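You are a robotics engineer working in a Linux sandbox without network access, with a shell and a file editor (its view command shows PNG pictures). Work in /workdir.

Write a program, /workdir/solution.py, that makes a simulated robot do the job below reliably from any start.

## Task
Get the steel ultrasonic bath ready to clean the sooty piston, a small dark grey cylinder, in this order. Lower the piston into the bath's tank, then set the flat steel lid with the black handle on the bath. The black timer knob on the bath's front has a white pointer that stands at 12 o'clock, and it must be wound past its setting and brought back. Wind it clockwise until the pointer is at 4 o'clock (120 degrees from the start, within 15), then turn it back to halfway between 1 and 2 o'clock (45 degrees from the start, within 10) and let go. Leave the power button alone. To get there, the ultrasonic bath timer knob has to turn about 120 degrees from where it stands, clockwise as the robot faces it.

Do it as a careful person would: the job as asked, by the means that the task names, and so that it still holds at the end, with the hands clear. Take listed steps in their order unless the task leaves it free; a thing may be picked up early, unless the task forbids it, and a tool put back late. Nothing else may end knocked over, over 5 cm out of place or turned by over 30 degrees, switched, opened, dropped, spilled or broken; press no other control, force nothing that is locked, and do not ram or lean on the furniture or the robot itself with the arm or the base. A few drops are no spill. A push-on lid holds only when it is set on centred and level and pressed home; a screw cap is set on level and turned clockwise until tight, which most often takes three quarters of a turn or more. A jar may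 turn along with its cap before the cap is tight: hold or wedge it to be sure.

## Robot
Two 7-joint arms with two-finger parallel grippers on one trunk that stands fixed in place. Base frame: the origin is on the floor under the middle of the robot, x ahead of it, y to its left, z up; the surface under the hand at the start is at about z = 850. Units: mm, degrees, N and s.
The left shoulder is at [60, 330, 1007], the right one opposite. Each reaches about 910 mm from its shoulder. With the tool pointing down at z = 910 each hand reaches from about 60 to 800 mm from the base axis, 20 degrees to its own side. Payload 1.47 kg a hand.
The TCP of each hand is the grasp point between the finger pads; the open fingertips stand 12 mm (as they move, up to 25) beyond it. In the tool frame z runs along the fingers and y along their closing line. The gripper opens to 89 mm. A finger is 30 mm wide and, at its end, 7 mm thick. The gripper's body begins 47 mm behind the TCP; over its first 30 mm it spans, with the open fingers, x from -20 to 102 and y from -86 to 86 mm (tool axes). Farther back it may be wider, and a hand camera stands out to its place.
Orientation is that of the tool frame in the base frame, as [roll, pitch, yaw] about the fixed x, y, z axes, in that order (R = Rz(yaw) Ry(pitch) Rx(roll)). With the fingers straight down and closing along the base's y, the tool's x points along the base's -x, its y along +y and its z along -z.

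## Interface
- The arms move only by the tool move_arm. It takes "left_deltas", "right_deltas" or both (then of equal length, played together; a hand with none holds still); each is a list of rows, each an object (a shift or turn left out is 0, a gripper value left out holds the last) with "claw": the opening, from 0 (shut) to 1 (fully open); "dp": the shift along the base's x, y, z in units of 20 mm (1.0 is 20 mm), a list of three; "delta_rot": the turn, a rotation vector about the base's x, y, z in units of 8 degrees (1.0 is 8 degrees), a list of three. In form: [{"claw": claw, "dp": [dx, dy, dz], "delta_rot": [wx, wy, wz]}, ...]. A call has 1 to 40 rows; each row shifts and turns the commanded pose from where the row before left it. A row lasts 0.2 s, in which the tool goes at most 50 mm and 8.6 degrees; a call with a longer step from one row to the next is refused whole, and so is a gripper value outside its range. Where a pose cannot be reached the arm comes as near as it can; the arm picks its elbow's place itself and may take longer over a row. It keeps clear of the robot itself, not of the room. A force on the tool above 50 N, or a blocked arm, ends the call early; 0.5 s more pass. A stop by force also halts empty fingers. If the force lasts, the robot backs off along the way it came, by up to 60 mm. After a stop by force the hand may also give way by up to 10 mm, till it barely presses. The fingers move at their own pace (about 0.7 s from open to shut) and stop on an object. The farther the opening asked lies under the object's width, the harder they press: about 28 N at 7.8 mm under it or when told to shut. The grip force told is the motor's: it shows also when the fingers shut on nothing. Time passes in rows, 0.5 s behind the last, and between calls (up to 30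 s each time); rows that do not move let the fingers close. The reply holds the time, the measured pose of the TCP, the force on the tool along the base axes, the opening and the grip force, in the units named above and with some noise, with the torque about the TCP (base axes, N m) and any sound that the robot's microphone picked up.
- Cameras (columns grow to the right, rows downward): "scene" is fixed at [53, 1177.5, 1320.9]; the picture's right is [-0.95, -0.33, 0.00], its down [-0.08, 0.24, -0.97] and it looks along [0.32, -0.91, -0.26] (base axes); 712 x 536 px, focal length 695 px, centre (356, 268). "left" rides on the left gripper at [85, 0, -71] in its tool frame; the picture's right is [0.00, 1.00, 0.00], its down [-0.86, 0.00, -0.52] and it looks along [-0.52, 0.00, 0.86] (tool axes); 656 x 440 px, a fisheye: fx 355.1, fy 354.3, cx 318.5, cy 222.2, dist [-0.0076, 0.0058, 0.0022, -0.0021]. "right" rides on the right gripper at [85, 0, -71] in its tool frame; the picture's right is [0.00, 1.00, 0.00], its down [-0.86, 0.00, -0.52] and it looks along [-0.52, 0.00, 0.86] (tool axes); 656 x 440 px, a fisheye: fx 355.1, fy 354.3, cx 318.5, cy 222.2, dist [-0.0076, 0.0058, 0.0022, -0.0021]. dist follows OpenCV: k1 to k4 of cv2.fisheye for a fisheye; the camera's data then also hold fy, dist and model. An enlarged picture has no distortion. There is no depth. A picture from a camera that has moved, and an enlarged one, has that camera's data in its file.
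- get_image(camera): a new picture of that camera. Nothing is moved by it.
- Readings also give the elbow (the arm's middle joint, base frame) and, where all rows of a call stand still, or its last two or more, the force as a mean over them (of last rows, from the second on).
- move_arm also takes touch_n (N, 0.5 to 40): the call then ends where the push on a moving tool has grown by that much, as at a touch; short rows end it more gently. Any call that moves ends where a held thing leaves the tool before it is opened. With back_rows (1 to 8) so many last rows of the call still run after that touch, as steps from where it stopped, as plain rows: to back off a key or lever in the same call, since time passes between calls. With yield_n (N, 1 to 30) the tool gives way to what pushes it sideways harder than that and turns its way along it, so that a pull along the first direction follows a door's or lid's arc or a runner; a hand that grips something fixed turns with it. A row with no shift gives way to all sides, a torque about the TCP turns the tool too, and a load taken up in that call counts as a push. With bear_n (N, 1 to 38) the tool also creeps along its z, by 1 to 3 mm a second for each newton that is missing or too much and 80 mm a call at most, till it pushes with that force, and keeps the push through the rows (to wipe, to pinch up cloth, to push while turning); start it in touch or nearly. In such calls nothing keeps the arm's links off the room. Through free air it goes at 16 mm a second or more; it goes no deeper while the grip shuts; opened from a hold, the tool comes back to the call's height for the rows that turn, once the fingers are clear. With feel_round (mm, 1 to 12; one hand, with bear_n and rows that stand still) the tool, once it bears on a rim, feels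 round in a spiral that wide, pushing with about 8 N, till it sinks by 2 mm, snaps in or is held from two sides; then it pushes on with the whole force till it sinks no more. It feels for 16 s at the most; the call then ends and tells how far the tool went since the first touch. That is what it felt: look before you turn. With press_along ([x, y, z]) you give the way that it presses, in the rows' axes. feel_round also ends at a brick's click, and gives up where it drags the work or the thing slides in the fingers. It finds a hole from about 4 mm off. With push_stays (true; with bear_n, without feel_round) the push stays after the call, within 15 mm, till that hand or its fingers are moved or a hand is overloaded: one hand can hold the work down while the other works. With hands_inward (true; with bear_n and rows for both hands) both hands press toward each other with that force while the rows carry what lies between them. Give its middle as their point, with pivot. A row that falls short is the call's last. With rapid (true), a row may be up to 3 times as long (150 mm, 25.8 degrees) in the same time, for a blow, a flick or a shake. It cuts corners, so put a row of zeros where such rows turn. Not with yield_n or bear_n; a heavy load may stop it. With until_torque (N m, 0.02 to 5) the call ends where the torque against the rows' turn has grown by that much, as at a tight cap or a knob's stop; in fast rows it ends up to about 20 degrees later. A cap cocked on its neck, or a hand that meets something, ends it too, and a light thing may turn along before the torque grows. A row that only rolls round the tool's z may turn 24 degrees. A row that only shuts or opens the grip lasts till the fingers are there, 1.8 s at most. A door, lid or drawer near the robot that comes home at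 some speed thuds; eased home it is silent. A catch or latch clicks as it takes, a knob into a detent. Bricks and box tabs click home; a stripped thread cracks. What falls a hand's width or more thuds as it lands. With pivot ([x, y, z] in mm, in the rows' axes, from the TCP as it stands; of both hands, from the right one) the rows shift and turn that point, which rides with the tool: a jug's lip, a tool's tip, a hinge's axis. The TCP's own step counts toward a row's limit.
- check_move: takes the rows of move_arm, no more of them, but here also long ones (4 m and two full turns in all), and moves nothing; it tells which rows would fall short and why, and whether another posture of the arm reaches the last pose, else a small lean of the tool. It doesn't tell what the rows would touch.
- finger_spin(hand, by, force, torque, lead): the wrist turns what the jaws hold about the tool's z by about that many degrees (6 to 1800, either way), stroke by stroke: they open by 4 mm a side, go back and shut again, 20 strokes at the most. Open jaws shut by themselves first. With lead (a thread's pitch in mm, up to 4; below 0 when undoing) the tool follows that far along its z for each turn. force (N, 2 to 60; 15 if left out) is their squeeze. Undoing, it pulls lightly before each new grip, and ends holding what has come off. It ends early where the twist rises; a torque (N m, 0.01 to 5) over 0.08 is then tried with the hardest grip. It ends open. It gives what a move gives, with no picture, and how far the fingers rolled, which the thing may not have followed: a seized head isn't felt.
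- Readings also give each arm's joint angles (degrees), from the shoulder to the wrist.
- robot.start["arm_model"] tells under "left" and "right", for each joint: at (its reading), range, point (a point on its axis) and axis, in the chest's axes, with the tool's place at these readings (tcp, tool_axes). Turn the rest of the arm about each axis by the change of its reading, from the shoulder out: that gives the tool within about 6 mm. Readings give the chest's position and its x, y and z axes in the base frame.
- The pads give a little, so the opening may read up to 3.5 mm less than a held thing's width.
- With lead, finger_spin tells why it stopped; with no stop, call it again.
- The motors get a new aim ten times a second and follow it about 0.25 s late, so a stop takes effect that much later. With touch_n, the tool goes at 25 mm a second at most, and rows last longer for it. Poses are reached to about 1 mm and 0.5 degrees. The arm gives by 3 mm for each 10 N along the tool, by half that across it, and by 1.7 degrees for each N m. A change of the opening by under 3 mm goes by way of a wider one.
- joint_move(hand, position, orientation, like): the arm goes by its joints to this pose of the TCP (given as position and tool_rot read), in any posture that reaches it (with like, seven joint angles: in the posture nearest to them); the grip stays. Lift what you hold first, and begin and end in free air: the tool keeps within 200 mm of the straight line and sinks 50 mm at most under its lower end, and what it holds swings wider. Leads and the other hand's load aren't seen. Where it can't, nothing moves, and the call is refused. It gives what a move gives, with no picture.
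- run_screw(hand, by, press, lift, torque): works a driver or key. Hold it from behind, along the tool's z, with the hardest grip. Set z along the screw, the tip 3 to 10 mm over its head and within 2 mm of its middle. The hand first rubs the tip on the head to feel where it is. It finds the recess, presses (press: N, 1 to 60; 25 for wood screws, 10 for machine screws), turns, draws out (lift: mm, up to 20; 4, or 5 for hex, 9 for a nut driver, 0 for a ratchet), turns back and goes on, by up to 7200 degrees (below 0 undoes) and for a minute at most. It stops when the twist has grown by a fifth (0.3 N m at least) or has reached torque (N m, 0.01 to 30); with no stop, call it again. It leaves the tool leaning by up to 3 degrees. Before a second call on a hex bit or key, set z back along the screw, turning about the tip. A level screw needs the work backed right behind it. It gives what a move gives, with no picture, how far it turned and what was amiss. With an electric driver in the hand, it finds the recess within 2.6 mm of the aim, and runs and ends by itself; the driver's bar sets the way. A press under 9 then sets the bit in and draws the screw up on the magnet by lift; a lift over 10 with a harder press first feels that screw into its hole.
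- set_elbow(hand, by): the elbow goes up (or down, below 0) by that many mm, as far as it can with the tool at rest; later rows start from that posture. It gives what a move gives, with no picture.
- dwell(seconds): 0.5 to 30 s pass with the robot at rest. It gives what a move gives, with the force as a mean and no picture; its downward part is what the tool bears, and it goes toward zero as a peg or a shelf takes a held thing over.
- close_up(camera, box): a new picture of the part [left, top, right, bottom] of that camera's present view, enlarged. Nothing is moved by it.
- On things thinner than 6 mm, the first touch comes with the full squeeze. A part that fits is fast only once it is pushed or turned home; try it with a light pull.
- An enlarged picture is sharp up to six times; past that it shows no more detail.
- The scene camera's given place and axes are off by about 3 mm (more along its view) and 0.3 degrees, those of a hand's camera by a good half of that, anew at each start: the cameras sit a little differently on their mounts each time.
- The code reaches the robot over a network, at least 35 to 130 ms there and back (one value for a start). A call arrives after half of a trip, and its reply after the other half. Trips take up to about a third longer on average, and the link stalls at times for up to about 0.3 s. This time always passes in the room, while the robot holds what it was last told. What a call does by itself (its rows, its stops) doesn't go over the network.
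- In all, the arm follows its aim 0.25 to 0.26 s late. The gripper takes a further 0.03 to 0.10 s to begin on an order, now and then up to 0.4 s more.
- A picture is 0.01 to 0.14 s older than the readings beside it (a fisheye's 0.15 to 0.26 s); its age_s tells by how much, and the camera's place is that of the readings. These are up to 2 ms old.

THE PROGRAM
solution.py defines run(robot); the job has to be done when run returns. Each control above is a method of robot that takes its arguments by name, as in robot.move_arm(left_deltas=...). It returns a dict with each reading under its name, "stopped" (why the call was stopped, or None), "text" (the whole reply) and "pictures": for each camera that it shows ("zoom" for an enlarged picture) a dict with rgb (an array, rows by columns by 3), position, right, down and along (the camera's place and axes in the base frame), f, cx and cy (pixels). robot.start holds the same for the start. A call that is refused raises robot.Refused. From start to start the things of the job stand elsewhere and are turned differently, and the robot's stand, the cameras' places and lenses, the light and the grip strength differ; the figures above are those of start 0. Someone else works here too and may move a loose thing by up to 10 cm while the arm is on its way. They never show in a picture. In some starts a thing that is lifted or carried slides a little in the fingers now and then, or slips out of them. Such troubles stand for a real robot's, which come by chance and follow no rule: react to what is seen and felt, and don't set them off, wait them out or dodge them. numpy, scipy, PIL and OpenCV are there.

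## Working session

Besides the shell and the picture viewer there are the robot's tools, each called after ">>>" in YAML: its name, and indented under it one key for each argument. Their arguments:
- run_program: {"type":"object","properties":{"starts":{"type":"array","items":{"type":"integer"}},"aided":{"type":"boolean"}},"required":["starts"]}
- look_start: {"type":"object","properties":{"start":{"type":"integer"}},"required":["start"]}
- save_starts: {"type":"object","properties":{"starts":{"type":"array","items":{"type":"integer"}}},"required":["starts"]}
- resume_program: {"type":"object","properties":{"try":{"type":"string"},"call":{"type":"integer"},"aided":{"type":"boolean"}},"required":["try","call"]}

Start 0 reads:
time: 0.0
left_position: [318.6, 228.1, 1272.6]
left_tool_rot: [-180.0, 0.0, -180.0]
left_contact_force: [-0.2, -0.4, -0.4]
left_moment: [0.01, -0.03, -0.04]
left_grip_width: 88.6
left_gripper_force: 0.0
left_joint angles: [84.9, -32.8, -31.3, 85.7, -19.3, 121.6, -132.6]
left_elbow: [74.8, 453.2, 1275.5]
right_position: [315.7, -55.4, 1229.1]
right_tool_rot: [-180.0, 0.0, 180.0]
right_contact_force: [-1.0, 0.4, 0.7]
right_moment: [0.02, 0.0, -0.02]
right_grip_width: 89.0
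right_gripper_force: 0.0
right_joint angles: [41.8, -11.6, 4.3, 85.1, 0.9, 106.4, -133.8]
right_elbow: [54.6, -329.9, 1304.8]
chest position: [-0.0, -0.0, 1007.0]
chest axes: [[1.0, -0.0002, 0.0], [0.0002, 1.0, 0.0], [0.0, 0.0, 1.0]]
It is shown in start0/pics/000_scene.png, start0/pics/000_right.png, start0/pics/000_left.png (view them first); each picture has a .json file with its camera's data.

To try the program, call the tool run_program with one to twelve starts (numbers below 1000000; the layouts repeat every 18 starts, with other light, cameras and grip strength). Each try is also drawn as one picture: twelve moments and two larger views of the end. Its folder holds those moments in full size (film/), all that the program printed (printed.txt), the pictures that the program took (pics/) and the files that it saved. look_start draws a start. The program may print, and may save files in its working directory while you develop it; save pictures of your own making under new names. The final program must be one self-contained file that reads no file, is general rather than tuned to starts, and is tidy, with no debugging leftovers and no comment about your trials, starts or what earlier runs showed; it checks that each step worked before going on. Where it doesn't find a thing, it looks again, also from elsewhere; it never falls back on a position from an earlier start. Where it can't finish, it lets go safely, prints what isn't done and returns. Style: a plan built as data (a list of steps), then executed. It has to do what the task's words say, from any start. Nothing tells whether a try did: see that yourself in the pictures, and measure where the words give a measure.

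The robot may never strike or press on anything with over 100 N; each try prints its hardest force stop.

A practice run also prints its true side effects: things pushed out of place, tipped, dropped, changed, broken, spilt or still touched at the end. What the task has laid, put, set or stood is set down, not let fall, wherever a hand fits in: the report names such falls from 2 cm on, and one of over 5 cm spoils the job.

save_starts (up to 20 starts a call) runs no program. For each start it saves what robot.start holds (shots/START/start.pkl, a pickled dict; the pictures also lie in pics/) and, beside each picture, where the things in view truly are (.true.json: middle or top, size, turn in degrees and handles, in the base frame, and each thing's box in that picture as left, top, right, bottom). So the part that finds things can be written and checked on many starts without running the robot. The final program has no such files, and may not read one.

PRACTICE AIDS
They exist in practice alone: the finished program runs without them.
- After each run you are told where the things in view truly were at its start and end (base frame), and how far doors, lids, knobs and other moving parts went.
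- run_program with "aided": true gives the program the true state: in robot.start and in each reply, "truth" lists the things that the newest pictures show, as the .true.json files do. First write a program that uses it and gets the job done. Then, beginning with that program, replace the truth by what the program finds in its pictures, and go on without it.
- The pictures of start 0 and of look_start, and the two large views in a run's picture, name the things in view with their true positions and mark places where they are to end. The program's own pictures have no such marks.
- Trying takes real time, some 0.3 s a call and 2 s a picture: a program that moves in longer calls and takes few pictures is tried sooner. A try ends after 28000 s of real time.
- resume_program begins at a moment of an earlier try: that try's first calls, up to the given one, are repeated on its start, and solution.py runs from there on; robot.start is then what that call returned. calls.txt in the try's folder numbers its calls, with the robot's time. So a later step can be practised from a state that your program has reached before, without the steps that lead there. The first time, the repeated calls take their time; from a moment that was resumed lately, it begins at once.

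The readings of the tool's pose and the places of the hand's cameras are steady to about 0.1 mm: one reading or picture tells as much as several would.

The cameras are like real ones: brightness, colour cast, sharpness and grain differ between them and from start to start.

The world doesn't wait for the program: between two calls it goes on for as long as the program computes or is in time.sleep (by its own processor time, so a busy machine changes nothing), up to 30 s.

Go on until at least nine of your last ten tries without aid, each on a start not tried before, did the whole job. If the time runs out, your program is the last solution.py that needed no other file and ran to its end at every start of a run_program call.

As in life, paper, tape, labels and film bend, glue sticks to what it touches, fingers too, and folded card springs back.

```bash
cd /workdir; ls -laR . | head -50; cat start0/pics/*.json; nproc; free -g; python3 -c "import cv2, scipy, numpy; print(cv2.__version__, scipy.__version__, numpy.__version__)"
```

```text
.:
total 16
drwxr-xr-x  4 agent agent 4096 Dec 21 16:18 .
drwxr-xr-x 22 root  root  4096 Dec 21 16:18 ..
drwxr-xr-x  2 agent agent 4096 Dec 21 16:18 pics
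drwxr-xr-x  3 agent agent 4096 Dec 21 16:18 start0

./pics:
total 8
drwxr-xr-x 2 agent agent 4096 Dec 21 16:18 .
drwxr-xr-x 4 agent agent 4096 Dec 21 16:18 ..

./start0:
total 12
drwxr-xr-x 3 agent agent 4096 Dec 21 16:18 .
drwxr-xr-x 4 agent agent 4096 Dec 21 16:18 ..
drwxr-xr-x 2 agent agent 4096 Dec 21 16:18 pics

./start0/pics:
total 1280
drwxr-xr-x 2 agent agent   4096 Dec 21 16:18 .
drwxr-xr-x 3 agent agent   4096 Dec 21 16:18 ..
-rw-r--r-- 1 agent agent    271 Jan  1  1970 000_left.json
-rw-r--r-- 1 agent agent 358995 Jan  1  1970 000_left.png
-rw-r--r-- 1 agent agent    270 Jan  1  1970 000_right.json
-rw-r--r-- 1 agent agent 348339 Jan  1  1970 000_right.png
-rw-r--r-- 1 agent agent    195 Jan  1  1970 000_scene.json
-rw-r--r-- 1 agent agent 576350 Jan  1  1970 000_scene.png
{"position": [233.8, 228.3, 1342.6], "right": [0.0035, 1.0, -0.0002], "down": [0.8551, -0.0028, 0.5185], "along": [0.5185, -0.002, -0.8551], "f": 355.1, "cx": 318.5, "cy": 222.2, "fy": 354.3, "dist": [-0.0076, 0.0058, 0.0022, -0.0021], "model": "fisheye", "age_s": 0.163}{"position": [230.9, -54.1, 1298.7], "right": [0.003, 1.0, 0.0005], "down": [0.8556, -0.0029, 0.5177], "along": [0.5177, -0.0011, -0.8556], "f": 355.1, "cx": 318.5, "cy": 222.2, "fy": 354.3, "dist": [-0.0076, 0.0058, 0.0022, -0.0021], "model": "fisheye", "age_s": 0.156}{"position": [53.0, 1177.5, 1320.9], "right": [-0.9451, -0.3267, 0.0], "down": [-0.0833, 0.241, -0.9669], "along": [0.3159, -0.9139, -0.255], "f": 694.7, "cx": 356.0, "cy": 268.0, "age_s": 0.018}2
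               total        used        free      shared  buff/cache   available
Mem:               3           0           3           0           0           3
Swap:              0           0           0
4.12.0 1.16.1 2.3.5
```

View /workdir/start0/pics/000_scene.png

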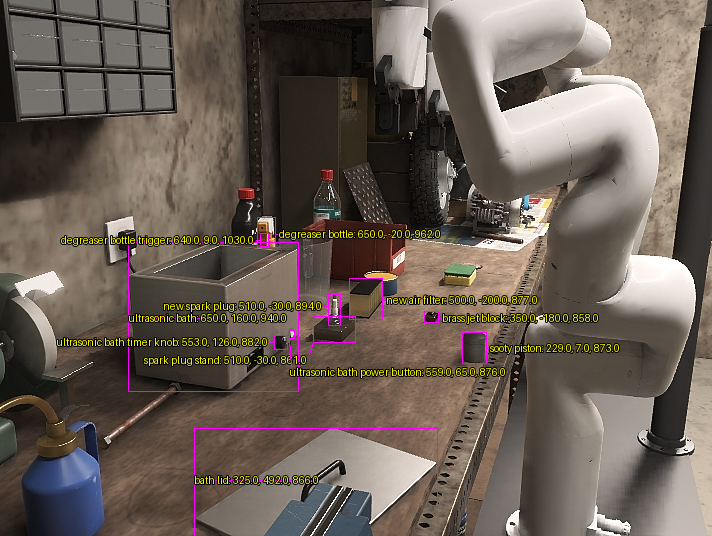

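View /workdir/start0/pics/000_right.png

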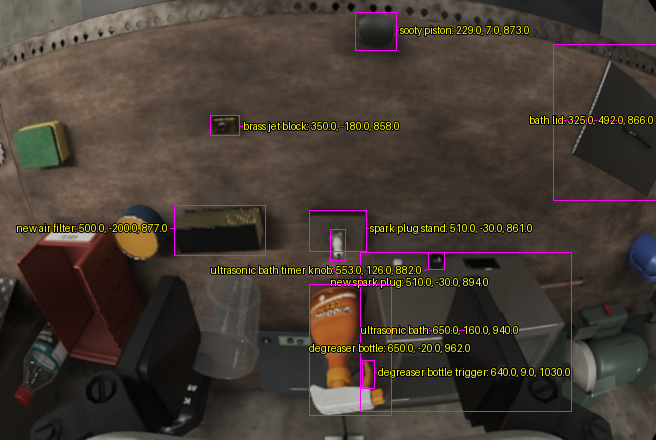

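View /workdir/start0/pics/000_left.png

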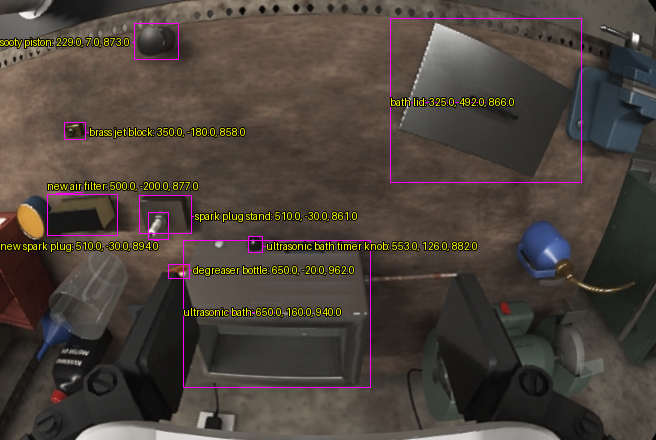

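>>> save_starts:
  starts: [0,1,2,3,4,5,6,7,8,9,10,11,12,13,14,15,16,17]

```text
shots/0: start.pkl, pics/000_scene.true.json, pics/000_right.true.json, pics/000_left.true.json
shots/1: start.pkl, pics/000_scene.true.json, pics/000_right.true.json, pics/000_left.true.json
shots/2: start.pkl, pics/000_scene.true.json, pics/000_right.true.json, pics/000_left.true.json
shots/3: start.pkl, pics/000_scene.true.json, pics/000_right.true.json, pics/000_left.true.json
shots/4: start.pkl, pics/000_scene.true.json, pics/000_right.true.json, pics/000_left.true.json
shots/5: start.pkl, pics/000_scene.true.json, pics/000_right.true.json, pics/000_left.true.json
shots/6: start.pkl, pics/000_scene.true.json, pics/000_right.true.json, pics/000_left.true.json
shots/7: start.pkl, pics/000_scene.true.json, pics/000_right.true.json, pics/000_left.true.json
shots/8: start.pkl, pics/000_scene.true.json, pics/000_right.true.json, pics/000_left.true.json
shots/9: start.pkl, pics/000_scene.true.json, pics/000_right.true.json, pics/000_left.true.json
shots/10: start.pkl, pics/000_scene.true.json, pics/000_right.true.json, pics/000_left.true.json
shots/11: start.pkl, pics/000_scene.true.json, pics/000_right.true.json, pics/000_left.true.json
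shots/12: start.pkl, pics/000_scene.true.json, pics/000_right.true.json, pics/000_left.true.json
shots/13: start.pkl, pics/000_scene.true.json, pics/000_right.true.json, pics/000_left.true.json
shots/14: start.pkl, pics/000_scene.true.json, pics/000_right.true.json, pics/000_left.true.json
shots/15: start.pkl, pics/000_scene.true.json, pics/000_right.true.json, pics/000_left.true.json
shots/16: start.pkl, pics/000_scene.true.json, pics/000_right.true.json, pics/000_left.true.json
shots/17: start.pkl, pics/000_scene.true.json, pics/000_right.true.json, pics/000_left.true.json
```

```bash
cd /workdir; ls -R shots/0; cat shots/0/pics/000_left.true.json; echo; python3 -c "
import pickle
s=pickle.load(open('shots/0/start.pkl','rb'))
for k,v in s.items():
    if k=='pictures':
        for c,p in v.items():
            print(c,{a:(b if a!='rgb' else b.shape) for a,b in p.items()})
    else: print(k,repr(v))
"
```

```text
shots/0:
pics
start.pkl

shots/0/pics:
000_left.json
000_left.png
000_left.true.json
000_right.json
000_right.png
000_right.true.json
000_scene.json
000_scene.png
000_scene.true.json
{"time_s": 0.0, "things": [{"name": "sooty piston", "centre": [229.0, 7.0, 873.0], "size": [40.0, 40.0, 47.0], "yaw": 47.0, "tilt": 0, "foot_top_z": [850.0, 897.0], "box": [134, 23, 178, 59]}, {"name": "bath lid", "centre": [325.0, 492.0, 866.0], "size": [262.0, 168.0, 31.0], "yaw": -105.0, "tilt": 0, "foot_top_z": [850.0, 881.0], "handles": [[325.0, 492.0, 876.0]], "box": [390, 18, 581, 182]}, {"name": "ultrasonic bath", "centre": [650.0, 160.0, 940.0], "size": [270.0, 176.0, 180.0], "yaw": -90.0, "tilt": 0, "foot_top_z": [850.0, 1030.0], "box": [183, 240, 370, 387]}, {"name": "ultrasonic bath timer knob", "centre": [553.0, 126.0, 882.0], "handles": [[552.0, 126.0, 882.0]], "moves":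 "turns", "axis": [1.0, 0.0, 0.0], "pivot": [562.0, 126.0, 882.0], "now": 0.0, "shut_open": [0.0, 270.0], "box": [248, 236, 262, 252]}, {"name": "degreaser bottle trigger", "centre": [640.0, 9.0, 1030.0], "handles": [[637.0, 15.0, 1025.0]], "moves": "turns", "axis": [-0.94, -0.34, 0.0], "pivot": [641.0, 5.0, 1053.0], "now": -0.0, "shut_open": [0.0, 20.0]}, {"name": "new spark plug", "centre": [510.0, -30.0, 894.0], "size": [23.0, 20.0, 74.0], "yaw": -90.0, "tilt": 0, "foot_top_z": [858.0, 931.0], "box": [148, 212, 168, 239]}, {"name": "brass jet block", "centre": [350.0, -180.0, 858.0], "size": [34.0, 22.0, 17.0], "yaw": -90.0, "tilt": 0, "foot_top_z": [850.0, 867.0], "box": [64, 122, 85, 139]}, {"name": "spark plug stand", "centre": [510.0, -30.0, 861.0], "size": [80.0, 60.0, 22.0], "yaw": -90.0, "tilt": 0, "foot_top_z": [850.0, 872.0], "box": [139, 195, 191, 233]}, {"name": "new air filter", "centre": [500.0, -200.0, 877.0], "size": [122.0, 44.0, 54.0], "yaw": -86.0, "tilt": 0, "foot_top_z": [850.0, 904.0], "box": [47, 194, 117, 235]}, {"name": "ultrasonic bath power button", "centre": [559.0, 65.0, 876.0], "handles": [[557.0, 65.0, 876.0]], "moves": "slides", "axis": [1.0, 0.0, 0.0], "now": -0.0, "shut_open": [0.0, 2.0]}, {"name": "degreaser bottle", "centre": [650.0, -20.0, 962.0], "size": [99.0, 52.0, 225.0], "yaw": -70.0, "tilt": 0, "foot_top_z": [850.0, 1075.0], "box": [168, 264, 189, 278]}]}
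stopped None
text 'time: 0.0\nleft_position: [318.6, 228.1, 1272.6]\nleft_tool_rot: [-180.0, 0.0, -180.0]\nleft_contact_force: [-0.2, -0.4, -0.4]\nleft_moment: [0.01, -0.03, -0.04]\nleft_grip_width: 88.6\nleft_gripper_force: 0.0\nleft_joint angles: [84.9, -32.8, -31.3, 85.7, -19.3, 121.6, -132.6]\nleft_elbow: [74.8, 453.2, 1275.5]\nright_position: [315.7, -55.4, 1229.1]\nright_tool_rot: [-180.0, 0.0, 180.0]\nright_contact_force: [-1.0, 0.4, 0.7]\nright_moment: [0.02, 0.0, -0.02]\nright_grip_width: 89.0\nright_gripper_force: 0.0\nright_joint angles: [41.8, -11.6, 4.3, 85.1, 0.9, 106.4, -133.8]\nright_elbow: [54.6, -329.9, 1304.8]\nchest position: [-0.0, -0.0, 1007.0]\nchest axes: [[1.0, -0.0002, 0.0], [0.0002, 1.0, 0.0], [0.0, 0.0, 1.0]]'
time 0.0
left_position [318.6, 228.1, 1272.6]
left_tool_rot [-180.0, 0.0, -180.0]
left_contact_force [-0.2, -0.4, -0.4]
left_moment [0.01, -0.03, -0.04]
left_grip_width 88.6
left_gripper_force 0.0
left_joint angles [84.9, -32.8, -31.3, 85.7, -19.3, 121.6, -132.6]
left_elbow [74.8, 453.2, 1275.5]
right_position [315.7, -55.4, 1229.1]
right_tool_rot [-180.0, 0.0, 180.0]
right_contact_force [-1.0, 0.4, 0.7]
right_moment [0.02, 0.0, -0.02]
right_grip_width 89.0
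right_gripper_force 0.0
right_joint angles [41.8, -11.6, 4.3, 85.1, 0.9, 106.4, -133.8]
right_elbow [54.6, -329.9, 1304.8]
chest position [-0.0, -0.0, 1007.0]
chest axes [[1.0, -0.0002, 0.0], [0.0002, 1.0, 0.0], [0.0, 0.0, 1.0]]
scene {'position': array([  53. , 1177.5, 1320.9]), 'right': array([-0.9451, -0.3267,  0.    ]), 'down': array([-0.0833,  0.241 , -0.9669]), 'along': array([ 0.3159, -0.9139, -0.255 ]), 'f': 694.7, 'cx': 356.0, 'cy': 268.0, 'age_s': 0.018, 'rgb': (536, 712, 3)}
right {'position': array([ 230.9,  -54.1, 1298.7]), 'right': array([3.e-03, 1.e+00, 5.e-04]), 'down': array([ 0.8556, -0.0029,  0.5177]), 'along': array([ 0.5177, -0.0011, -0.8556]), 'f': 355.1, 'cx': 318.5, 'cy': 222.2, 'fy': 354.3, 'dist': array([-0.0076,  0.0058,  0.0022, -0.0021]), 'model': 'fisheye', 'age_s': 0.156, 'rgb': (440, 656, 3)}
left {'position': array([ 233.8,  228.3, 1342.6]), 'right': array([ 3.5e-03,  1.0e+00, -2.0e-04]), 'down': array([ 0.8551, -0.0028,  0.5185]), 'along': array([ 0.5185, -0.002 , -0.8551]), 'f': 355.1, 'cx': 318.5, 'cy': 222.2, 'fy': 354.3, 'dist': array([-0.0076,  0.0058,  0.0022, -0.0021]), 'model': 'fisheye', 'age_s': 0.163, 'rgb': (440, 656, 3)}
arm_model {'left': {'at': [84.9, -32.85, -31.3, 85.74, -19.35, 121.59, -132.62], 'range': [[-175.0, 175.0], [-116.0, 118.0], [-175.0, 175.0], [-3.0, 181.0], [-175.0, 175.0], [-95.0, 178.0], [-175.0, 175.0]], 'point': [[60.0, 330.0, 0.0], [60.0, 330.0, 0.0], [45.9, 488.3, 246.2], [76.4, 453.2, 270.5], [266.6, 284.1, 512.4], [266.6, 284.1, 512.4], [318.1, 228.1, 415.5]], 'axis': [[0.0, 0.0, -1.0], [0.996, 0.0888, 0.0], [0.0482, -0.5403, -0.8401], [0.8123, 0.5107, -0.2818], [-0.5761, 0.6268, -0.5246], [0.7362, 0.6768, 0.0003], [-0.0008, 0.0004, 1.0]], 'slides': [False, False, False, False, False, False, False],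 'tcp': [318.3, 228.0, 265.7], 'tool_axes': [[-1.0, 0.0005, -0.0008], [0.0005, 1.0, -0.0004], [0.0008, -0.0004, -1.0]]}, 'right': {'at': [41.76, -11.63, 4.26, 85.15, 0.9, 106.44, -133.8], 'range': [[-175.0, 175.0], [-116.0, 118.0], [-175.0, 175.0], [-3.0, 181.0], [-175.0, 175.0], [-95.0, 178.0], [-175.0, 175.0]], 'point': [[60.0, -330.0, 0.0], [60.0, -330.0, 0.0], [15.9, -369.3, 287.0], [51.6, -332.3, 297.5], [262.9, -110.2, 468.8], [262.9, -110.2, 468.8], [315.6, -55.4, 371.8]], 'axis': [[0.0, 0.0, 1.0], [-0.666, 0.7459, 0.0], [-0.1504, -0.1342, 0.9795], [-0.7185, 0.6954, -0.015], [0.664, 0.6921, 0.2831], [-0.7216, 0.6923, 0.0], [0.0001, 0.0001, -1.0]], 'slides': [False, False, False, False, False, False, False], 'tcp': [315.6, -55.3, 222.0], 'tool_axes': [[-1.0, 0.0001, -0.0001], [0.0001, 1.0, 0.0001], [0.0001, 0.0001, -1.0]]}}
```

```bash
cd /workdir; cat > summ.py <<'E'
import pickle,json,sys,os
for i in sorted(int(x) for x in os.listdir('shots')):
    s=pickle.load(open(f'shots/{i}/start.pkl','rb'))
    th={}
    seen={}
    for c in ['scene','left','right']:
        for t in json.load(open(f'shots/{i}/pics/000_{c}.true.json'))['things']:
            th[t['name']]=t; seen.setdefault(t['name'],[]).append(c[0])
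    print('==',i,'L',s['left_position'],s['left_tool_rot'],'R',s['right_position'],s['right_tool_rot'],'chest',s['chest position'],'scene',s['pictures']['scene']['position'])
    for n in sorted(th):
        t=th[n]
        if any(k in n for k in ['piston','lid','bath']):
            print('   ',n,t['centre'],t.get('size'),t.get('yaw'),t.get('foot_top_z'),t.get('handles'),t.get('pivot'),t.get('axis'),''.join(seen[n]))
    print('    others:',[(n,th[n]['centre'][:2]) for n in th if not any(k in n for k in ['piston','lid','bath'])])
E
python3 summ.py
```

```text
== 0 L [318.6, 228.1, 1272.6] [-180.0, 0.0, -180.0] R [315.7, -55.4, 1229.1] [-180.0, 0.0, 180.0] chest [-0.0, -0.0, 1007.0] scene [  53.  1177.5 1320.9]
    bath lid [325.0, 492.0, 866.0] [262.0, 168.0, 31.0] -105.0 [850.0, 881.0] [[325.0, 492.0, 876.0]] None None slr
    sooty piston [229.0, 7.0, 873.0] [40.0, 40.0, 47.0] 47.0 [850.0, 897.0] None None None slr
    ultrasonic bath [650.0, 160.0, 940.0] [270.0, 176.0, 180.0] -90.0 [850.0, 1030.0] None None None slr
    ultrasonic bath power button [559.0, 65.0, 876.0] None None None [[557.0, 65.0, 876.0]] None [1.0, 0.0, 0.0] slr
    ultrasonic bath timer knob [553.0, 126.0, 882.0] None None None [[552.0, 126.0, 882.0]] [562.0, 126.0, 882.0] [1.0, 0.0, 0.0] slr
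    others: [('degreaser bottle trigger', [640.0, 9.0]), ('new spark plug', [510.0, -30.0]), ('brass jet block', [350.0, -180.0]), ('spark plug stand', [510.0, -30.0]), ('new air filter', [500.0, -200.0]), ('degreaser bottle', [650.0, -20.0])]
== 1 L [329.9, 210.4, 1270.6] [-180.0, 0.0, 180.0] R [387.0, -60.2, 1229.0] [-180.0, 0.0, 180.0] chest [-0.1, -0.0, 1006.9] scene [-716.3 1621.9 2249.4]
    bath lid [330.0, 341.0, 866.0] [262.0, 168.0, 31.0] -171.0 [850.0, 881.0] [[330.0, 341.0, 876.0]] None None slr
    sooty piston [279.0, -201.0, 873.0] [40.0, 40.0, 47.0] 35.0 [850.0, 897.0] None None None slr
    ultrasonic bath [650.0, 160.0, 940.0] [270.0, 176.0, 180.0] -90.0 [850.0, 1030.0] None None None slr
    ultrasonic bath timer knob [553.0, 126.0, 882.0] None None None [[552.0, 126.0, 882.0]] [562.0, 126.0, 882.0] [1.0, 0.0, 0.0] slr
    others: [('degreaser bottle trigger', [640.0, 9.0]), ('new spark plug', [510.0, -30.0]), ('spark plug stand', [510.0, -30.0]), ('brass jet block', [350.0, -180.0]), ('new air filter', [500.0, -200.0]), ('degreaser bottle', [650.0, -20.0]), ('measuring jug', [650.0, -220.0])]
== 2 L [323.8, 220.6, 1228.9] [180.0, 0.0, -180.0] R [309.6, -83.1, 1259.1] [-180.0, 0.0, 180.0] chest [-0.1, 0.0, 1007.1] scene [ 106.1   80.3 2009.5]Traceback (most recent call last):
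  File "/workdir/summ.py", line 13, in <module>
    print('   ',n,t['centre'],t.get('size'),t.get('yaw'),t.get('foot_top_z'),t.get('handles'),t.get('pivot'),t.get('axis'),''.join(seen[n]))
                  ~^^^^^^^^^^
KeyError: 'centre'
```

```bash
cd /workdir; cat > mont.py <<'E'
import cv2,numpy as np
for c in ['scene','left','right']:
  for h in range(2):
    ims=[]
    for i in range(h*9,h*9+9):
        im=cv2.imread(f'shots/{i}/pics/000_{c}.png'); cv2.putText(im,str(i),(5,25),0,0.9,(0,255,255),2); ims.append(im)
    cv2.imwrite(f'pics/m_{c}{h}.png',np.vstack([np.hstack(ims[r*3:r*3+3]) for r in range(3)]))
E
python3 mont.py
```

```text
(no output)
```

```bash
cd /workdir; cat shots/2/pics/*.true.json | head -c 3000; sed -i "s/t\['centre'\],/t.get('centre',t.get('top')),/; s/th\[n\]\['centre'\]\[:2\]/th[n].get('centre',th[n].get('top'))/" summ.py; echo; python3 summ.py
```

```text
{"time_s": 0.0, "things": [{"name": "sooty piston", "centre": [260.0, -27.0, 873.0], "size": [40.0, 40.0, 47.0], "yaw": 154.0, "tilt": 0, "foot_top_z": [850.0, 897.0], "box": [99, 46, 148, 87]}, {"name": "bath", "top": [650.0, 160.0, 910.0], "size": [214.0, 120.0], "yaw": -90.0}, {"name": "bath lid", "centre": [315.0, 439.0, 866.0], "size": [262.0, 168.0, 31.0], "yaw": 51.0, "tilt": 0, "foot_top_z": [850.0, 881.0], "handles": [[315.0, 439.0, 876.0]], "box": [364, -25, 571, 199]}, {"name": "ultrasonic bath", "centre": [650.0, 160.0, 940.0], "size": [270.0, 176.0, 180.0], "yaw": -90.0, "tilt": 0, "foot_top_z": [850.0, 1030.0], "box": [175, 253, 384, 409]}, {"name": "ultrasonic bath timer knob", "centre": [553.0, 126.0, 882.0], "handles": [[552.0, 126.0, 882.0]], "moves": "turns", "axis": [1.0, 0.0, 0.0], "pivot": [562.0, 126.0, 882.0], "now": 0.0, "shut_open": [0.0, 270.0], "box": [247, 250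, 264, 267]}, {"name": "degreaser bottle trigger", "centre": [640.0, 9.0, 1030.0], "handles": [[637.0, 15.0, 1025.0]], "moves": "turns", "axis": [-0.94, -0.34, 0.0], "pivot": [641.0, 5.0, 1053.0], "now": -0.0, "shut_open": [0.0, 20.0]}, {"name": "brass jet block", "centre": [350.0, -180.0, 858.0], "size": [34.0, 22.0, 17.0], "yaw": -90.0, "tilt": 0, "foot_top_z": [850.0, 867.0], "box": [48, 128, 72, 147]}, {"name": "new spark plug", "centre": [510.0, -30.0, 894.0], "size": [23.0, 20.0, 74.0], "yaw": -90.0, "tilt": 0, "foot_top_z": [858.0, 931.0], "box": [138, 225, 161, 255]}, {"name": "new air filter", "centre": [500.0, -200.0, 877.0], "size": [122.0, 44.0, 54.0], "yaw": -86.0, "tilt": 0, "foot_top_z": [850.0, 904.0], "box": [33, 204, 107, 250]}, {"name": "spark plug stand", "centre": [510.0, -30.0, 861.0], "size": [80.0, 60.0, 22.0], "yaw": -90.0, "tilt": 0, "foot_top_z": [850.0, 872.0], "box": [130, 206, 186, 248]}]}{"time_s": 0.0, "things": [{"name": "sooty piston", "centre": [260.0, -27.0, 873.0], "size": [40.0, 40.0, 47.0], "yaw": 154.0, "tilt": 0, "foot_top_z": [850.0, 897.0], "box": [344, 44, 381, 78]}, {"name": "bath", "top": [650.0, 160.0, 910.0], "size": [214.0, 120.0], "yaw": -90.0}, {"name": "bath lid", "centre": [315.0, 439.0, 866.0], "size": [262.0, 168.0, 31.0], "yaw": 51.0, "tilt": 0, "foot_top_z": [850.0, 881.0], "handles": [[315.0, 439.0, 876.0]], "box": [535, 18, 660, 204]}, {"name": "ultrasonic bath", "centre": [650.0, 160.0, 940.0], "size": [270.0, 176.0, 180.0], "yaw": -90.0, "tilt": 0, "foot_top_z": [850.0, 1030.0], "box": [370, 246, 569, 396]}, {"name": "ultrasonic bath timer knob", "centre": [553.0, 126.0, 882.0], "handles": [[552.0, 126.0, 882.0]], "moves": "turns", "axis": [1.0, 0.0, 0.0], "pivot": [562.0, 126.0, 882.0], "now": 0.0, "shut_open":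 [0.0, 270.0], "box": [437, 246, 451, 262]}, {"name": "degreaser bottle trigger", "centre": [640.0, 9.0, 1030.0], "handles": [[637.0, 15.0, 1025.0]], "moves": "turns", "axis": [-0.94, -0.34, 0.0], "pivot": [641.0, 5.0, 1053.0], "now": -0.0, "shut_open": [0.0, 20.0], "box": [377, 346, 387, 372]}, 
== 0 L [318.6, 228.1, 1272.6] [-180.0, 0.0, -180.0] R [315.7, -55.4, 1229.1] [-180.0, 0.0, 180.0] chest [-0.0, -0.0, 1007.0] scene [  53.  1177.5 1320.9]
    bath lid [325.0, 492.0, 866.0] [262.0, 168.0, 31.0] -105.0 [850.0, 881.0] [[325.0, 492.0, 876.0]] None None slr
    sooty piston [229.0, 7.0, 873.0] [40.0, 40.0, 47.0] 47.0 [850.0, 897.0] None None None slr
    ultrasonic bath [650.0, 160.0, 940.0] [270.0, 176.0, 180.0] -90.0 [850.0, 1030.0] None None None slr
    ultrasonic bath power button [559.0, 65.0, 876.0] None None None [[557.0, 65.0, 876.0]] None [1.0, 0.0, 0.0] slr
    ultrasonic bath timer knob [553.0, 126.0, 882.0] None None None [[552.0, 126.0, 882.0]] [562.0, 126.0, 882.0] [1.0, 0.0, 0.0] slr
    others: [('degreaser bottle trigger', [640.0, 9.0, 1030.0]), ('new spark plug', [510.0, -30.0, 894.0]), ('brass jet block', [350.0, -180.0, 858.0]), ('spark plug stand', [510.0, -30.0, 861.0]), ('new air filter', [500.0, -200.0, 877.0]), ('degreaser bottle', [650.0, -20.0, 962.0])]
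== 1 L [329.9, 210.4, 1270.6] [-180.0, 0.0, 180.0] R [387.0, -60.2, 1229.0] [-180.0, 0.0, 180.0] chest [-0.1, -0.0, 1006.9] scene [-716.3 1621.9 2249.4]
    bath lid [330.0, 341.0, 866.0] [262.0, 168.0, 31.0] -171.0 [850.0, 881.0] [[330.0, 341.0, 876.0]] None None slr
    sooty piston [279.0, -201.0, 873.0] [40.0, 40.0, 47.0] 35.0 [850.0, 897.0] None None None slr
    ultrasonic bath [650.0, 160.0, 940.0] [270.0, 176.0, 180.0] -90.0 [850.0, 1030.0] None None None slr
    ultrasonic bath timer knob [553.0, 126.0, 882.0] None None None [[552.0, 126.0, 882.0]] [562.0, 126.0, 882.0] [1.0, 0.0, 0.0] slr
    others: [('degreaser bottle trigger', [640.0, 9.0, 1030.0]), ('new spark plug', [510.0, -30.0, 894.0]), ('spark plug stand', [510.0, -30.0, 861.0]), ('brass jet block', [350.0, -180.0, 858.0]), ('new air filter', [500.0, -200.0, 877.0]), ('degreaser bottle', [650.0, -20.0, 962.0]), ('measuring jug', [650.0, -220.0, 922.0])]
== 2 L [323.8, 220.6, 1228.9] [180.0, 0.0, -180.0] R [309.6, -83.1, 1259.1] [-180.0, 0.0, 180.0] chest [-0.1, 0.0, 1007.1] scene [ 106.1   80.3 2009.5]
    bath [650.0, 160.0, 910.0] [214.0, 120.0] -90.0 None None None None slr
    bath lid [315.0, 439.0, 866.0] [262.0, 168.0, 31.0] 51.0 [850.0, 881.0] [[315.0, 439.0, 876.0]] None None slr
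    sooty piston [260.0, -27.0, 873.0] [40.0, 40.0, 47.0] 154.0 [850.0, 897.0] None None None slr
    ultrasonic bath [650.0, 160.0, 940.0] [270.0, 176.0, 180.0] -90.0 [850.0, 1030.0] None None None slr
    ultrasonic bath timer knob [553.0, 126.0, 882.0] None None None [[552.0, 126.0, 882.0]] [562.0, 126.0, 882.0] [1.0, 0.0, 0.0] slr
    others: [('degreaser bottle trigger', [640.0, 9.0, 1030.0]), ('brass jet block', [350.0, -180.0, 858.0]), ('new spark plug', [510.0, -30.0, 894.0]), ('new air filter', [500.0, -200.0, 877.0]), ('spark plug stand', [510.0, -30.0, 861.0])]
== 3 L [280.4, 154.7, 1284.2] [-180.0, 0.0, 180.0] R [352.6, -170.4, 1229.0] [-180.0, 0.1, 180.0] chest [-0.0, -0.1, 1007.2] scene [ 165.   719.6 1633.8]
    bath lid [560.0, 333.0, 866.0] [262.0, 168.0, 31.0] 19.0 [850.0, 881.0] [[560.0, 333.0, 876.0]] None None slr
    sooty piston [529.0, -73.0, 873.0] [40.0, 40.0, 47.0] 54.0 [850.0, 897.0] None None None slr
    ultrasonic bath [750.0, 60.0, 940.0] [270.0, 176.0, 180.0] -90.0 [850.0, 1030.0] None None None slr
    ultrasonic bath timer knob [653.0, 26.0, 882.0] None None None [[652.0, 26.0, 882.0]] [661.0, 26.0, 882.0] [1.0, 0.0, 0.0] slr
    others: [('brass jet block', [450.0, -280.0, 858.0]), ('new spark plug', [610.0, -130.0, 894.0]), ('degreaser bottle trigger', [740.0, -91.0, 1030.0]), ('new air filter', [600.0, -300.0, 877.0])]
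== 4 L [310.3, 78.9, 1254.8] [-180.0, 0.0, -180.0] R [328.4, -213.6, 1228.8] [-180.0, 0.0, 180.0] chest [0.0, -0.0, 1007.1] scene [ -67.2  838.  1753.1]
    bath lid [476.0, 157.0, 866.0] [262.0, 168.0, 31.0] -12.0 [850.0, 881.0] [[476.0, 157.0, 876.0]] None None slr
    sooty piston [544.0, -146.0, 873.0] [40.0, 40.0, 47.0] 86.0 [850.0, 897.0] None None None slr
    ultrasonic bath [749.0, -40.0, 940.0] [270.0, 176.0, 180.0] -90.0 [850.0, 1030.0] None None None slr
    ultrasonic bath timer knob [653.0, -74.0, 882.0] None None None [[652.0, -74.0, 882.0]] [661.0, -74.0, 882.0] [1.0, 0.0, 0.0] slr
    others: [('brass jet block', [450.0, -380.0, 858.0]), ('new spark plug', [610.0, -230.0, 894.0])]
== 5 L [306.6, 243.7, 1229.1] [-180.0, 0.0, -180.0] R [319.8, -17.3, 1229.0] [-180.0, 0.0, 180.0] chest [0.1, 0.0, 1007.2] scene [ 136.8 1009.1 1737.4]
    bath lid [429.0, 639.0, 866.0] [262.0, 168.0, 31.0] -94.0 [850.0, 881.0] [[429.0, 639.0, 876.0]] None None slr
    sooty piston [463.0, -141.0, 873.0] [40.0, 40.0, 47.0] -74.0 [850.0, 897.0] None None None slr
    ultrasonic bath [700.0, 310.0, 940.0] [270.0, 176.0, 180.0] -90.0 [850.0, 1030.0] None None None slr
    ultrasonic bath timer knob [603.0, 276.0, 882.0] None None None [[602.0, 276.0, 882.0]] [612.0, 276.0, 882.0] [1.0, 0.0, 0.0] slr
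    others: [('brass jet block', [400.0, -30.0, 858.0]), ('new air filter', [550.0, -50.0, 877.0]), ('new spark plug', [560.0, 120.0, 894.0]), ('degreaser bottle trigger', [690.0, 159.0, 1030.0])]
== 6 L [459.4, 55.7, 1228.9] [-180.0, 0.0, -180.0] R [281.4, -272.4, 1276.9] [180.0, 0.0, 180.0] chest [-0.1, 0.1, 1007.0] scene [ 184.8 -674.3 1652.8]
    bath lid [389.0, 208.0, 866.0] [262.0, 168.0, 31.0] 98.0 [850.0, 881.0] [[389.0, 208.0, 876.0]] None None slr
    sooty piston [315.0, -278.0, 873.0] [40.0, 40.0, 47.0] 21.0 [850.0, 897.0] None None None slr
    ultrasonic bath [650.0, -140.0, 940.0] [270.0, 176.0, 180.0] -90.0 [850.0, 1030.0] None None None slr
    ultrasonic bath timer knob [553.0, -174.0, 882.0] None None None [[552.0, -174.0, 882.0]] [561.0, -174.0, 882.0] [1.0, 0.0, 0.0] slr
    others: [('spindle nut', [648.0, 16.0, 859.0]), ('wheel spindle', [644.0, 110.0, 859.0]), ('degreaser bottle trigger', [640.0, -291.0, 1030.0]), ('bottom left small-parts cabinet drawer', [895.0, 45.0, 1299.0])]
== 7 L [271.4, 170.5, 1295.7] [180.0, 0.0, 180.0] R [315.0, -59.1, 1229.1] [-180.0, 0.0, -180.0] chest [-0.2, 0.2, 1006.9] scene [   9.5  855.2 1828.6]
    bath lid [375.0, 594.0, 866.0] [262.0, 168.0, 31.0] -155.0 [850.0, 881.0] [[375.0, 594.0, 876.0]] None None slr
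    sooty piston [369.0, -203.0, 873.0] [40.0, 40.0, 47.0] 88.0 [850.0, 897.0] None None None slr
    ultrasonic bath [700.0, 210.0, 940.0] [270.0, 176.0, 180.0] -90.0 [850.0, 1030.0] None None None slr
    ultrasonic bath timer knob [603.0, 176.0, 882.0] None None None [[602.0, 176.0, 882.0]] [612.0, 176.0, 882.0] [1.0, 0.0, 0.0] slr
    others: [('brass jet block', [400.0, -130.0, 858.0]), ('new spark plug', [560.0, 20.0, 894.0]), ('new air filter', [550.0, -150.0, 877.0]), ('degreaser bottle trigger', [690.0, 59.0, 1030.0]), ('spark plug stand', [560.0, 20.0, 861.0])]
== 8 L [461.5, 30.5, 1228.9] [180.0, 0.0, -180.0] R [304.0, -246.9, 1229.5] [-180.0, 0.0, -180.0] chest [0.1, 0.2, 1007.1] scene [  83.1  117.  1972.2]
    bath lid [308.0, 113.0, 866.0] [262.0, 168.0, 31.0] 98.0 [850.0, 881.0] [[308.0, 113.0, 876.0]] None None slr
    sooty piston [248.0, -206.0, 873.0] [40.0, 40.0, 47.0] -92.0 [850.0, 897.0] None None None slr
    ultrasonic bath [650.0, -140.0, 940.0] [270.0, 176.0, 180.0] -90.0 [850.0, 1030.0] None None None slr
    ultrasonic bath power button [559.0, -235.0, 876.0] None None None [[557.0, -235.0, 876.0]] None [1.0, 0.0, 0.0] slr
    ultrasonic bath timer knob [553.0, -174.0, 882.0] None None None [[552.0, -174.0, 882.0]] [561.0, -174.0, 882.0] [1.0, 0.0, 0.0] slr
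    others: [('degreaser bottle trigger', [640.0, -291.0, 1030.0]), ('new spark plug', [510.0, -330.0, 894.0]), ('spindle nut', [648.0, 16.0, 859.0]), ('wheel spindle', [644.0, 110.0, 859.0]), ('spark plug stand', [510.0, -330.0, 861.0]), ('M8 x 30 bolt', [894.0, 46.0, 1287.0]), ('bottom left small-parts cabinet drawer', [895.0, 45.0, 1299.0]), ('brass jet block', [350.0, -480.0, 858.0]), ('bottom second small-parts cabinet drawer', [895.0, -52.0, 1299.0]), ('M8 x 50 bolt', [894.0, 46.0, 1360.0])]
== 9 L [282.5, 271.5, 1269.7] [180.0, 0.0, -180.0] R [314.6, -61.1, 1268.1] [180.0, 0.0, -180.0] chest [-0.1, 0.0, 1007.1] scene [-102.8  707.3 2136.9]
    bath lid [437.0, 308.0, 866.0] [262.0, 168.0, 31.0] 138.0 [850.0, 881.0] [[437.0, 308.0, 876.0]] None None slr
    sooty piston [296.0, -49.0, 873.0] [40.0, 40.0, 47.0] -128.0 [850.0, 897.0] None None None slr
    ultrasonic bath [700.0, 210.0, 940.0] [270.0, 176.0, 180.0] -90.0 [850.0, 1030.0] None None None slr
    ultrasonic bath timer knob [603.0, 176.0, 882.0] None None None [[602.0, 176.0, 882.0]] [612.0, 176.0, 882.0] [1.0, 0.0, 0.0] slr
    others: [('brass jet block', [400.0, -130.0, 858.0])]
== 10 L [371.3, 433.1, 1253.9] [-180.0, 0.0, -180.0] R [320.1, 16.5, 1229.0] [180.0, 0.0, 180.0] chest [-0.2, -0.0, 1007.0] scene [-407.7  647.7 1644.5]
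    bath lid [183.0, 607.0, 866.0] [262.0, 168.0, 31.0] -20.0 [850.0, 881.0] [[183.0, 607.0, 876.0]] None None slr
    sooty piston [561.0, 161.0, 873.0] [40.0, 40.0, 47.0] -23.0 [850.0, 897.0] None None None slr
    ultrasonic bath [488.0, 714.0, 940.0] [270.0, 176.0, 180.0] -45.0 [850.0, 1030.0] None None None slr
    ultrasonic bath power button [491.0, 583.0, 876.0] None None None [[490.0, 582.0, 876.0]] None [0.71, 0.71, 0.0] slr
    ultrasonic bath timer knob [443.0, 622.0, 882.0] None None None [[442.0, 620.0, 882.0]] [449.0, 628.0, 882.0] [0.71, 0.71, 0.0] slr
    others: [('degreaser bottle trigger', [587.0, 600.0, 1030.0]), ('new spark plug', [523.0, 481.0, 894.0]), ('spark plug stand', [523.0, 481.0, 861.0]), ('degreaser bottle', [615.0, 587.0, 962.0])]
== 11 L [251.8, 198.1, 1323.4] [-180.0, 0.0, -180.0] R [459.2, -55.7, 1229.0] [180.0, 0.0, -180.0] chest [0.1, -0.0, 1007.0] scene [  67.5  794.3 1798.5]
    bath lid [375.0, 405.0, 866.0] [262.0, 168.0, 31.0] 108.0 [850.0, 881.0] [[375.0, 405.0, 876.0]] None None slr
    sooty piston [260.0, -69.0, 873.0] [40.0, 40.0, 47.0] -81.0 [850.0, 897.0] None None None slr
    ultrasonic bath [650.0, 160.0, 940.0] [270.0, 176.0, 180.0] -90.0 [850.0, 1030.0] None None None slr
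    ultrasonic bath timer knob [553.0, 126.0, 882.0] None None None [[552.0, 126.0, 882.0]] [562.0, 126.0, 882.0] [1.0, 0.0, 0.0] slr
    others: [('degreaser bottle trigger', [640.0, 9.0, 1030.0]), ('new spark plug', [510.0, -30.0, 894.0]), ('degreaser bottle', [650.0, -20.0, 962.0]), ('spark plug stand', [510.0, -30.0, 861.0]), ('new air filter', [500.0, -200.0, 877.0]), ('measuring jug', [650.0, -220.0, 922.0]), ('brass jet block', [350.0, -180.0, 858.0])]
== 12 L [316.1, 51.5, 1229.1] [180.0, 0.0, 180.0] R [331.5, -208.5, 1228.9] [-180.0, 0.0, 180.0] chest [-0.1, 0.1, 1007.1] scene [ 228.9 -594.9 1710.5]
    bath lid [436.0, 71.0, 866.0] [262.0, 168.0, 31.0] -57.0 [850.0, 881.0] [[436.0, 71.0, 876.0]] None None slr
    sooty piston [445.0, -272.0, 873.0] [40.0, 40.0, 47.0] 136.0 [850.0, 897.0] None None None slr
    ultrasonic bath [699.0, -90.0, 940.0] [270.0, 176.0, 180.0] -90.0 [850.0, 1030.0] None None None slr
    ultrasonic bath power button [609.0, -185.0, 876.0] None None None [[607.0, -185.0, 876.0]] None [1.0, 0.0, 0.0] slr
    ultrasonic bath timer knob [603.0, -124.0, 882.0] None None None [[602.0, -124.0, 882.0]] [611.0, -124.0, 882.0] [1.0, 0.0, 0.0] slr
    others: [('degreaser bottle trigger', [689.0, -241.0, 1030.0]), ('new spark plug', [560.0, -280.0, 894.0]), ('brass jet block', [400.0, -430.0, 858.0]), ('spark plug stand', [560.0, -280.0, 861.0])]
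== 13 L [272.6, 168.4, 1328.3] [180.0, 0.0, 180.0] R [318.6, -34.4, 1229.0] [-180.0, 0.0, -180.0] chest [0.1, -0.1, 1007.0] scene [ 100.5  866.7 1632. ]
    bath lid [410.0, 317.0, 866.0] [262.0, 168.0, 31.0] -90.0 [850.0, 881.0] [[410.0, 317.0, 876.0]] None None slr
    sooty piston [247.0, -105.0, 873.0] [40.0, 40.0, 47.0] -79.0 [850.0, 897.0] None None None slr
    ultrasonic bath [650.0, 160.0, 940.0] [270.0, 176.0, 180.0] -90.0 [850.0, 1030.0] None None None slr
    ultrasonic bath timer knob [553.0, 126.0, 882.0] None None None [[552.0, 126.0, 882.0]] [562.0, 126.0, 882.0] [1.0, 0.0, 0.0] slr
    others: [('degreaser bottle trigger', [640.0, 9.0, 1030.0]), ('new spark plug', [510.0, -30.0, 894.0]), ('brass jet block', [350.0, -180.0, 858.0]), ('spark plug stand', [510.0, -30.0, 861.0]), ('new air filter', [500.0, -200.0, 877.0]), ('degreaser bottle', [650.0, -20.0, 962.0])]
== 14 L [389.9, 36.8, 1283.6] [180.0, 0.0, 180.0] R [341.2, -193.1, 1271.2] [-180.0, 0.0, -180.0] chest [0.1, 0.1, 1007.1] scene [ -99.1 -359.8 1616.4]
    bath lid [473.0, 191.0, 866.0] [262.0, 168.0, 31.0] 174.0 [850.0, 881.0] [[473.0, 191.0, 876.0]] None None slr
    sooty piston [474.0, -181.0, 873.0] [40.0, 40.0, 47.0] -155.0 [850.0, 897.0] None None None slr
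    ultrasonic bath [649.0, -90.0, 940.0] [270.0, 176.0, 180.0] -90.0 [850.0, 1030.0] None None None slr
    ultrasonic bath timer knob [553.0, -124.0, 882.0] None None None [[552.0, -124.0, 882.0]] [561.0, -124.0, 882.0] [1.0, 0.0, 0.0] slr
    others: [('degreaser bottle trigger', [639.0, -241.0, 1030.0]), ('new spark plug', [510.0, -280.0, 894.0])]
== 15 L [348.0, 179.5, 1228.9] [180.0, 0.0, -180.0] R [370.1, -127.6, 1229.1] [180.0, 0.0, 180.0] chest [-0.1, 0.2, 1007.0] scene [ 123.7  710.9 1696.3]
    bath lid [288.0, 234.0, 866.0] [262.0, 168.0, 31.0] 79.0 [850.0, 881.0] [[288.0, 234.0, 876.0]] None None slr
    sooty piston [420.0, -231.0, 873.0] [40.0, 40.0, 47.0] -21.0 [850.0, 897.0] None None None slr
    ultrasonic bath [650.0, 60.0, 940.0] [270.0, 176.0, 180.0] -90.0 [850.0, 1030.0] None None None slr
    ultrasonic bath timer knob [553.0, 26.0, 882.0] None None None [[552.0, 26.0, 882.0]] [561.0, 26.0, 882.0] [1.0, 0.0, 0.0] slr
    others: [('degreaser bottle trigger', [640.0, -91.0, 1030.0]), ('new spark plug', [510.0, -130.0, 894.0]), ('spark plug stand', [510.0, -130.0, 861.0]), ('brass jet block', [350.0, -280.0, 858.0]), ('degreaser bottle', [650.0, -120.0, 962.0]), ('new air filter', [500.0, -300.0, 877.0])]
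== 16 L [295.7, 256.5, 1299.1] [-180.0, 0.0, 180.0] R [315.3, -58.1, 1229.1] [-180.0, 0.0, -180.0] chest [0.0, 0.0, 1007.0] scene [ 203.4  725.5 1683. ]
    bath lid [433.0, 278.0, 866.0] [262.0, 168.0, 31.0] -88.0 [850.0, 881.0] [[433.0, 278.0, 876.0]] None None slr
    sooty piston [416.0, -58.0, 873.0] [40.0, 40.0, 47.0] -92.0 [850.0, 897.0] None None None slr
    ultrasonic bath [700.0, 210.0, 940.0] [270.0, 176.0, 180.0] -90.0 [850.0, 1030.0] None None None slr
    ultrasonic bath timer knob [603.0, 176.0, 882.0] None None None [[602.0, 176.0, 882.0]] [612.0, 176.0, 882.0] [1.0, 0.0, 0.0] slr
    others: [('brass jet block', [400.0, -130.0, 858.0]), ('new spark plug', [560.0, 20.0, 894.0]), ('new air filter', [550.0, -150.0, 877.0]), ('degreaser bottle trigger', [690.0, 59.0, 1030.0]), ('spark plug stand', [560.0, 20.0, 861.0])]
== 17 L [307.2, 91.2, 1254.0] [-180.0, 0.0, 180.0] R [275.5, -163.7, 1309.7] [180.0, 0.0, -180.0] chest [0.0, -0.1, 1007.0] scene [ 183.6 -582.4 1611.5]
    bath lid [479.0, 204.0, 866.0] [262.0, 168.0, 31.0] -121.0 [850.0, 881.0] [[479.0, 204.0, 876.0]] None None slr
    sooty piston [417.0, -189.0, 873.0] [40.0, 40.0, 47.0] -8.0 [850.0, 897.0] None None None slr
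    ultrasonic bath [749.0, -40.0, 940.0] [270.0, 176.0, 180.0] -90.0 [850.0, 1030.0] None None None slr
    ultrasonic bath timer knob [653.0, -74.0, 882.0] None None None [[652.0, -74.0, 882.0]] [661.0, -74.0, 882.0] [1.0, 0.0, 0.0] slr
    others: []
```

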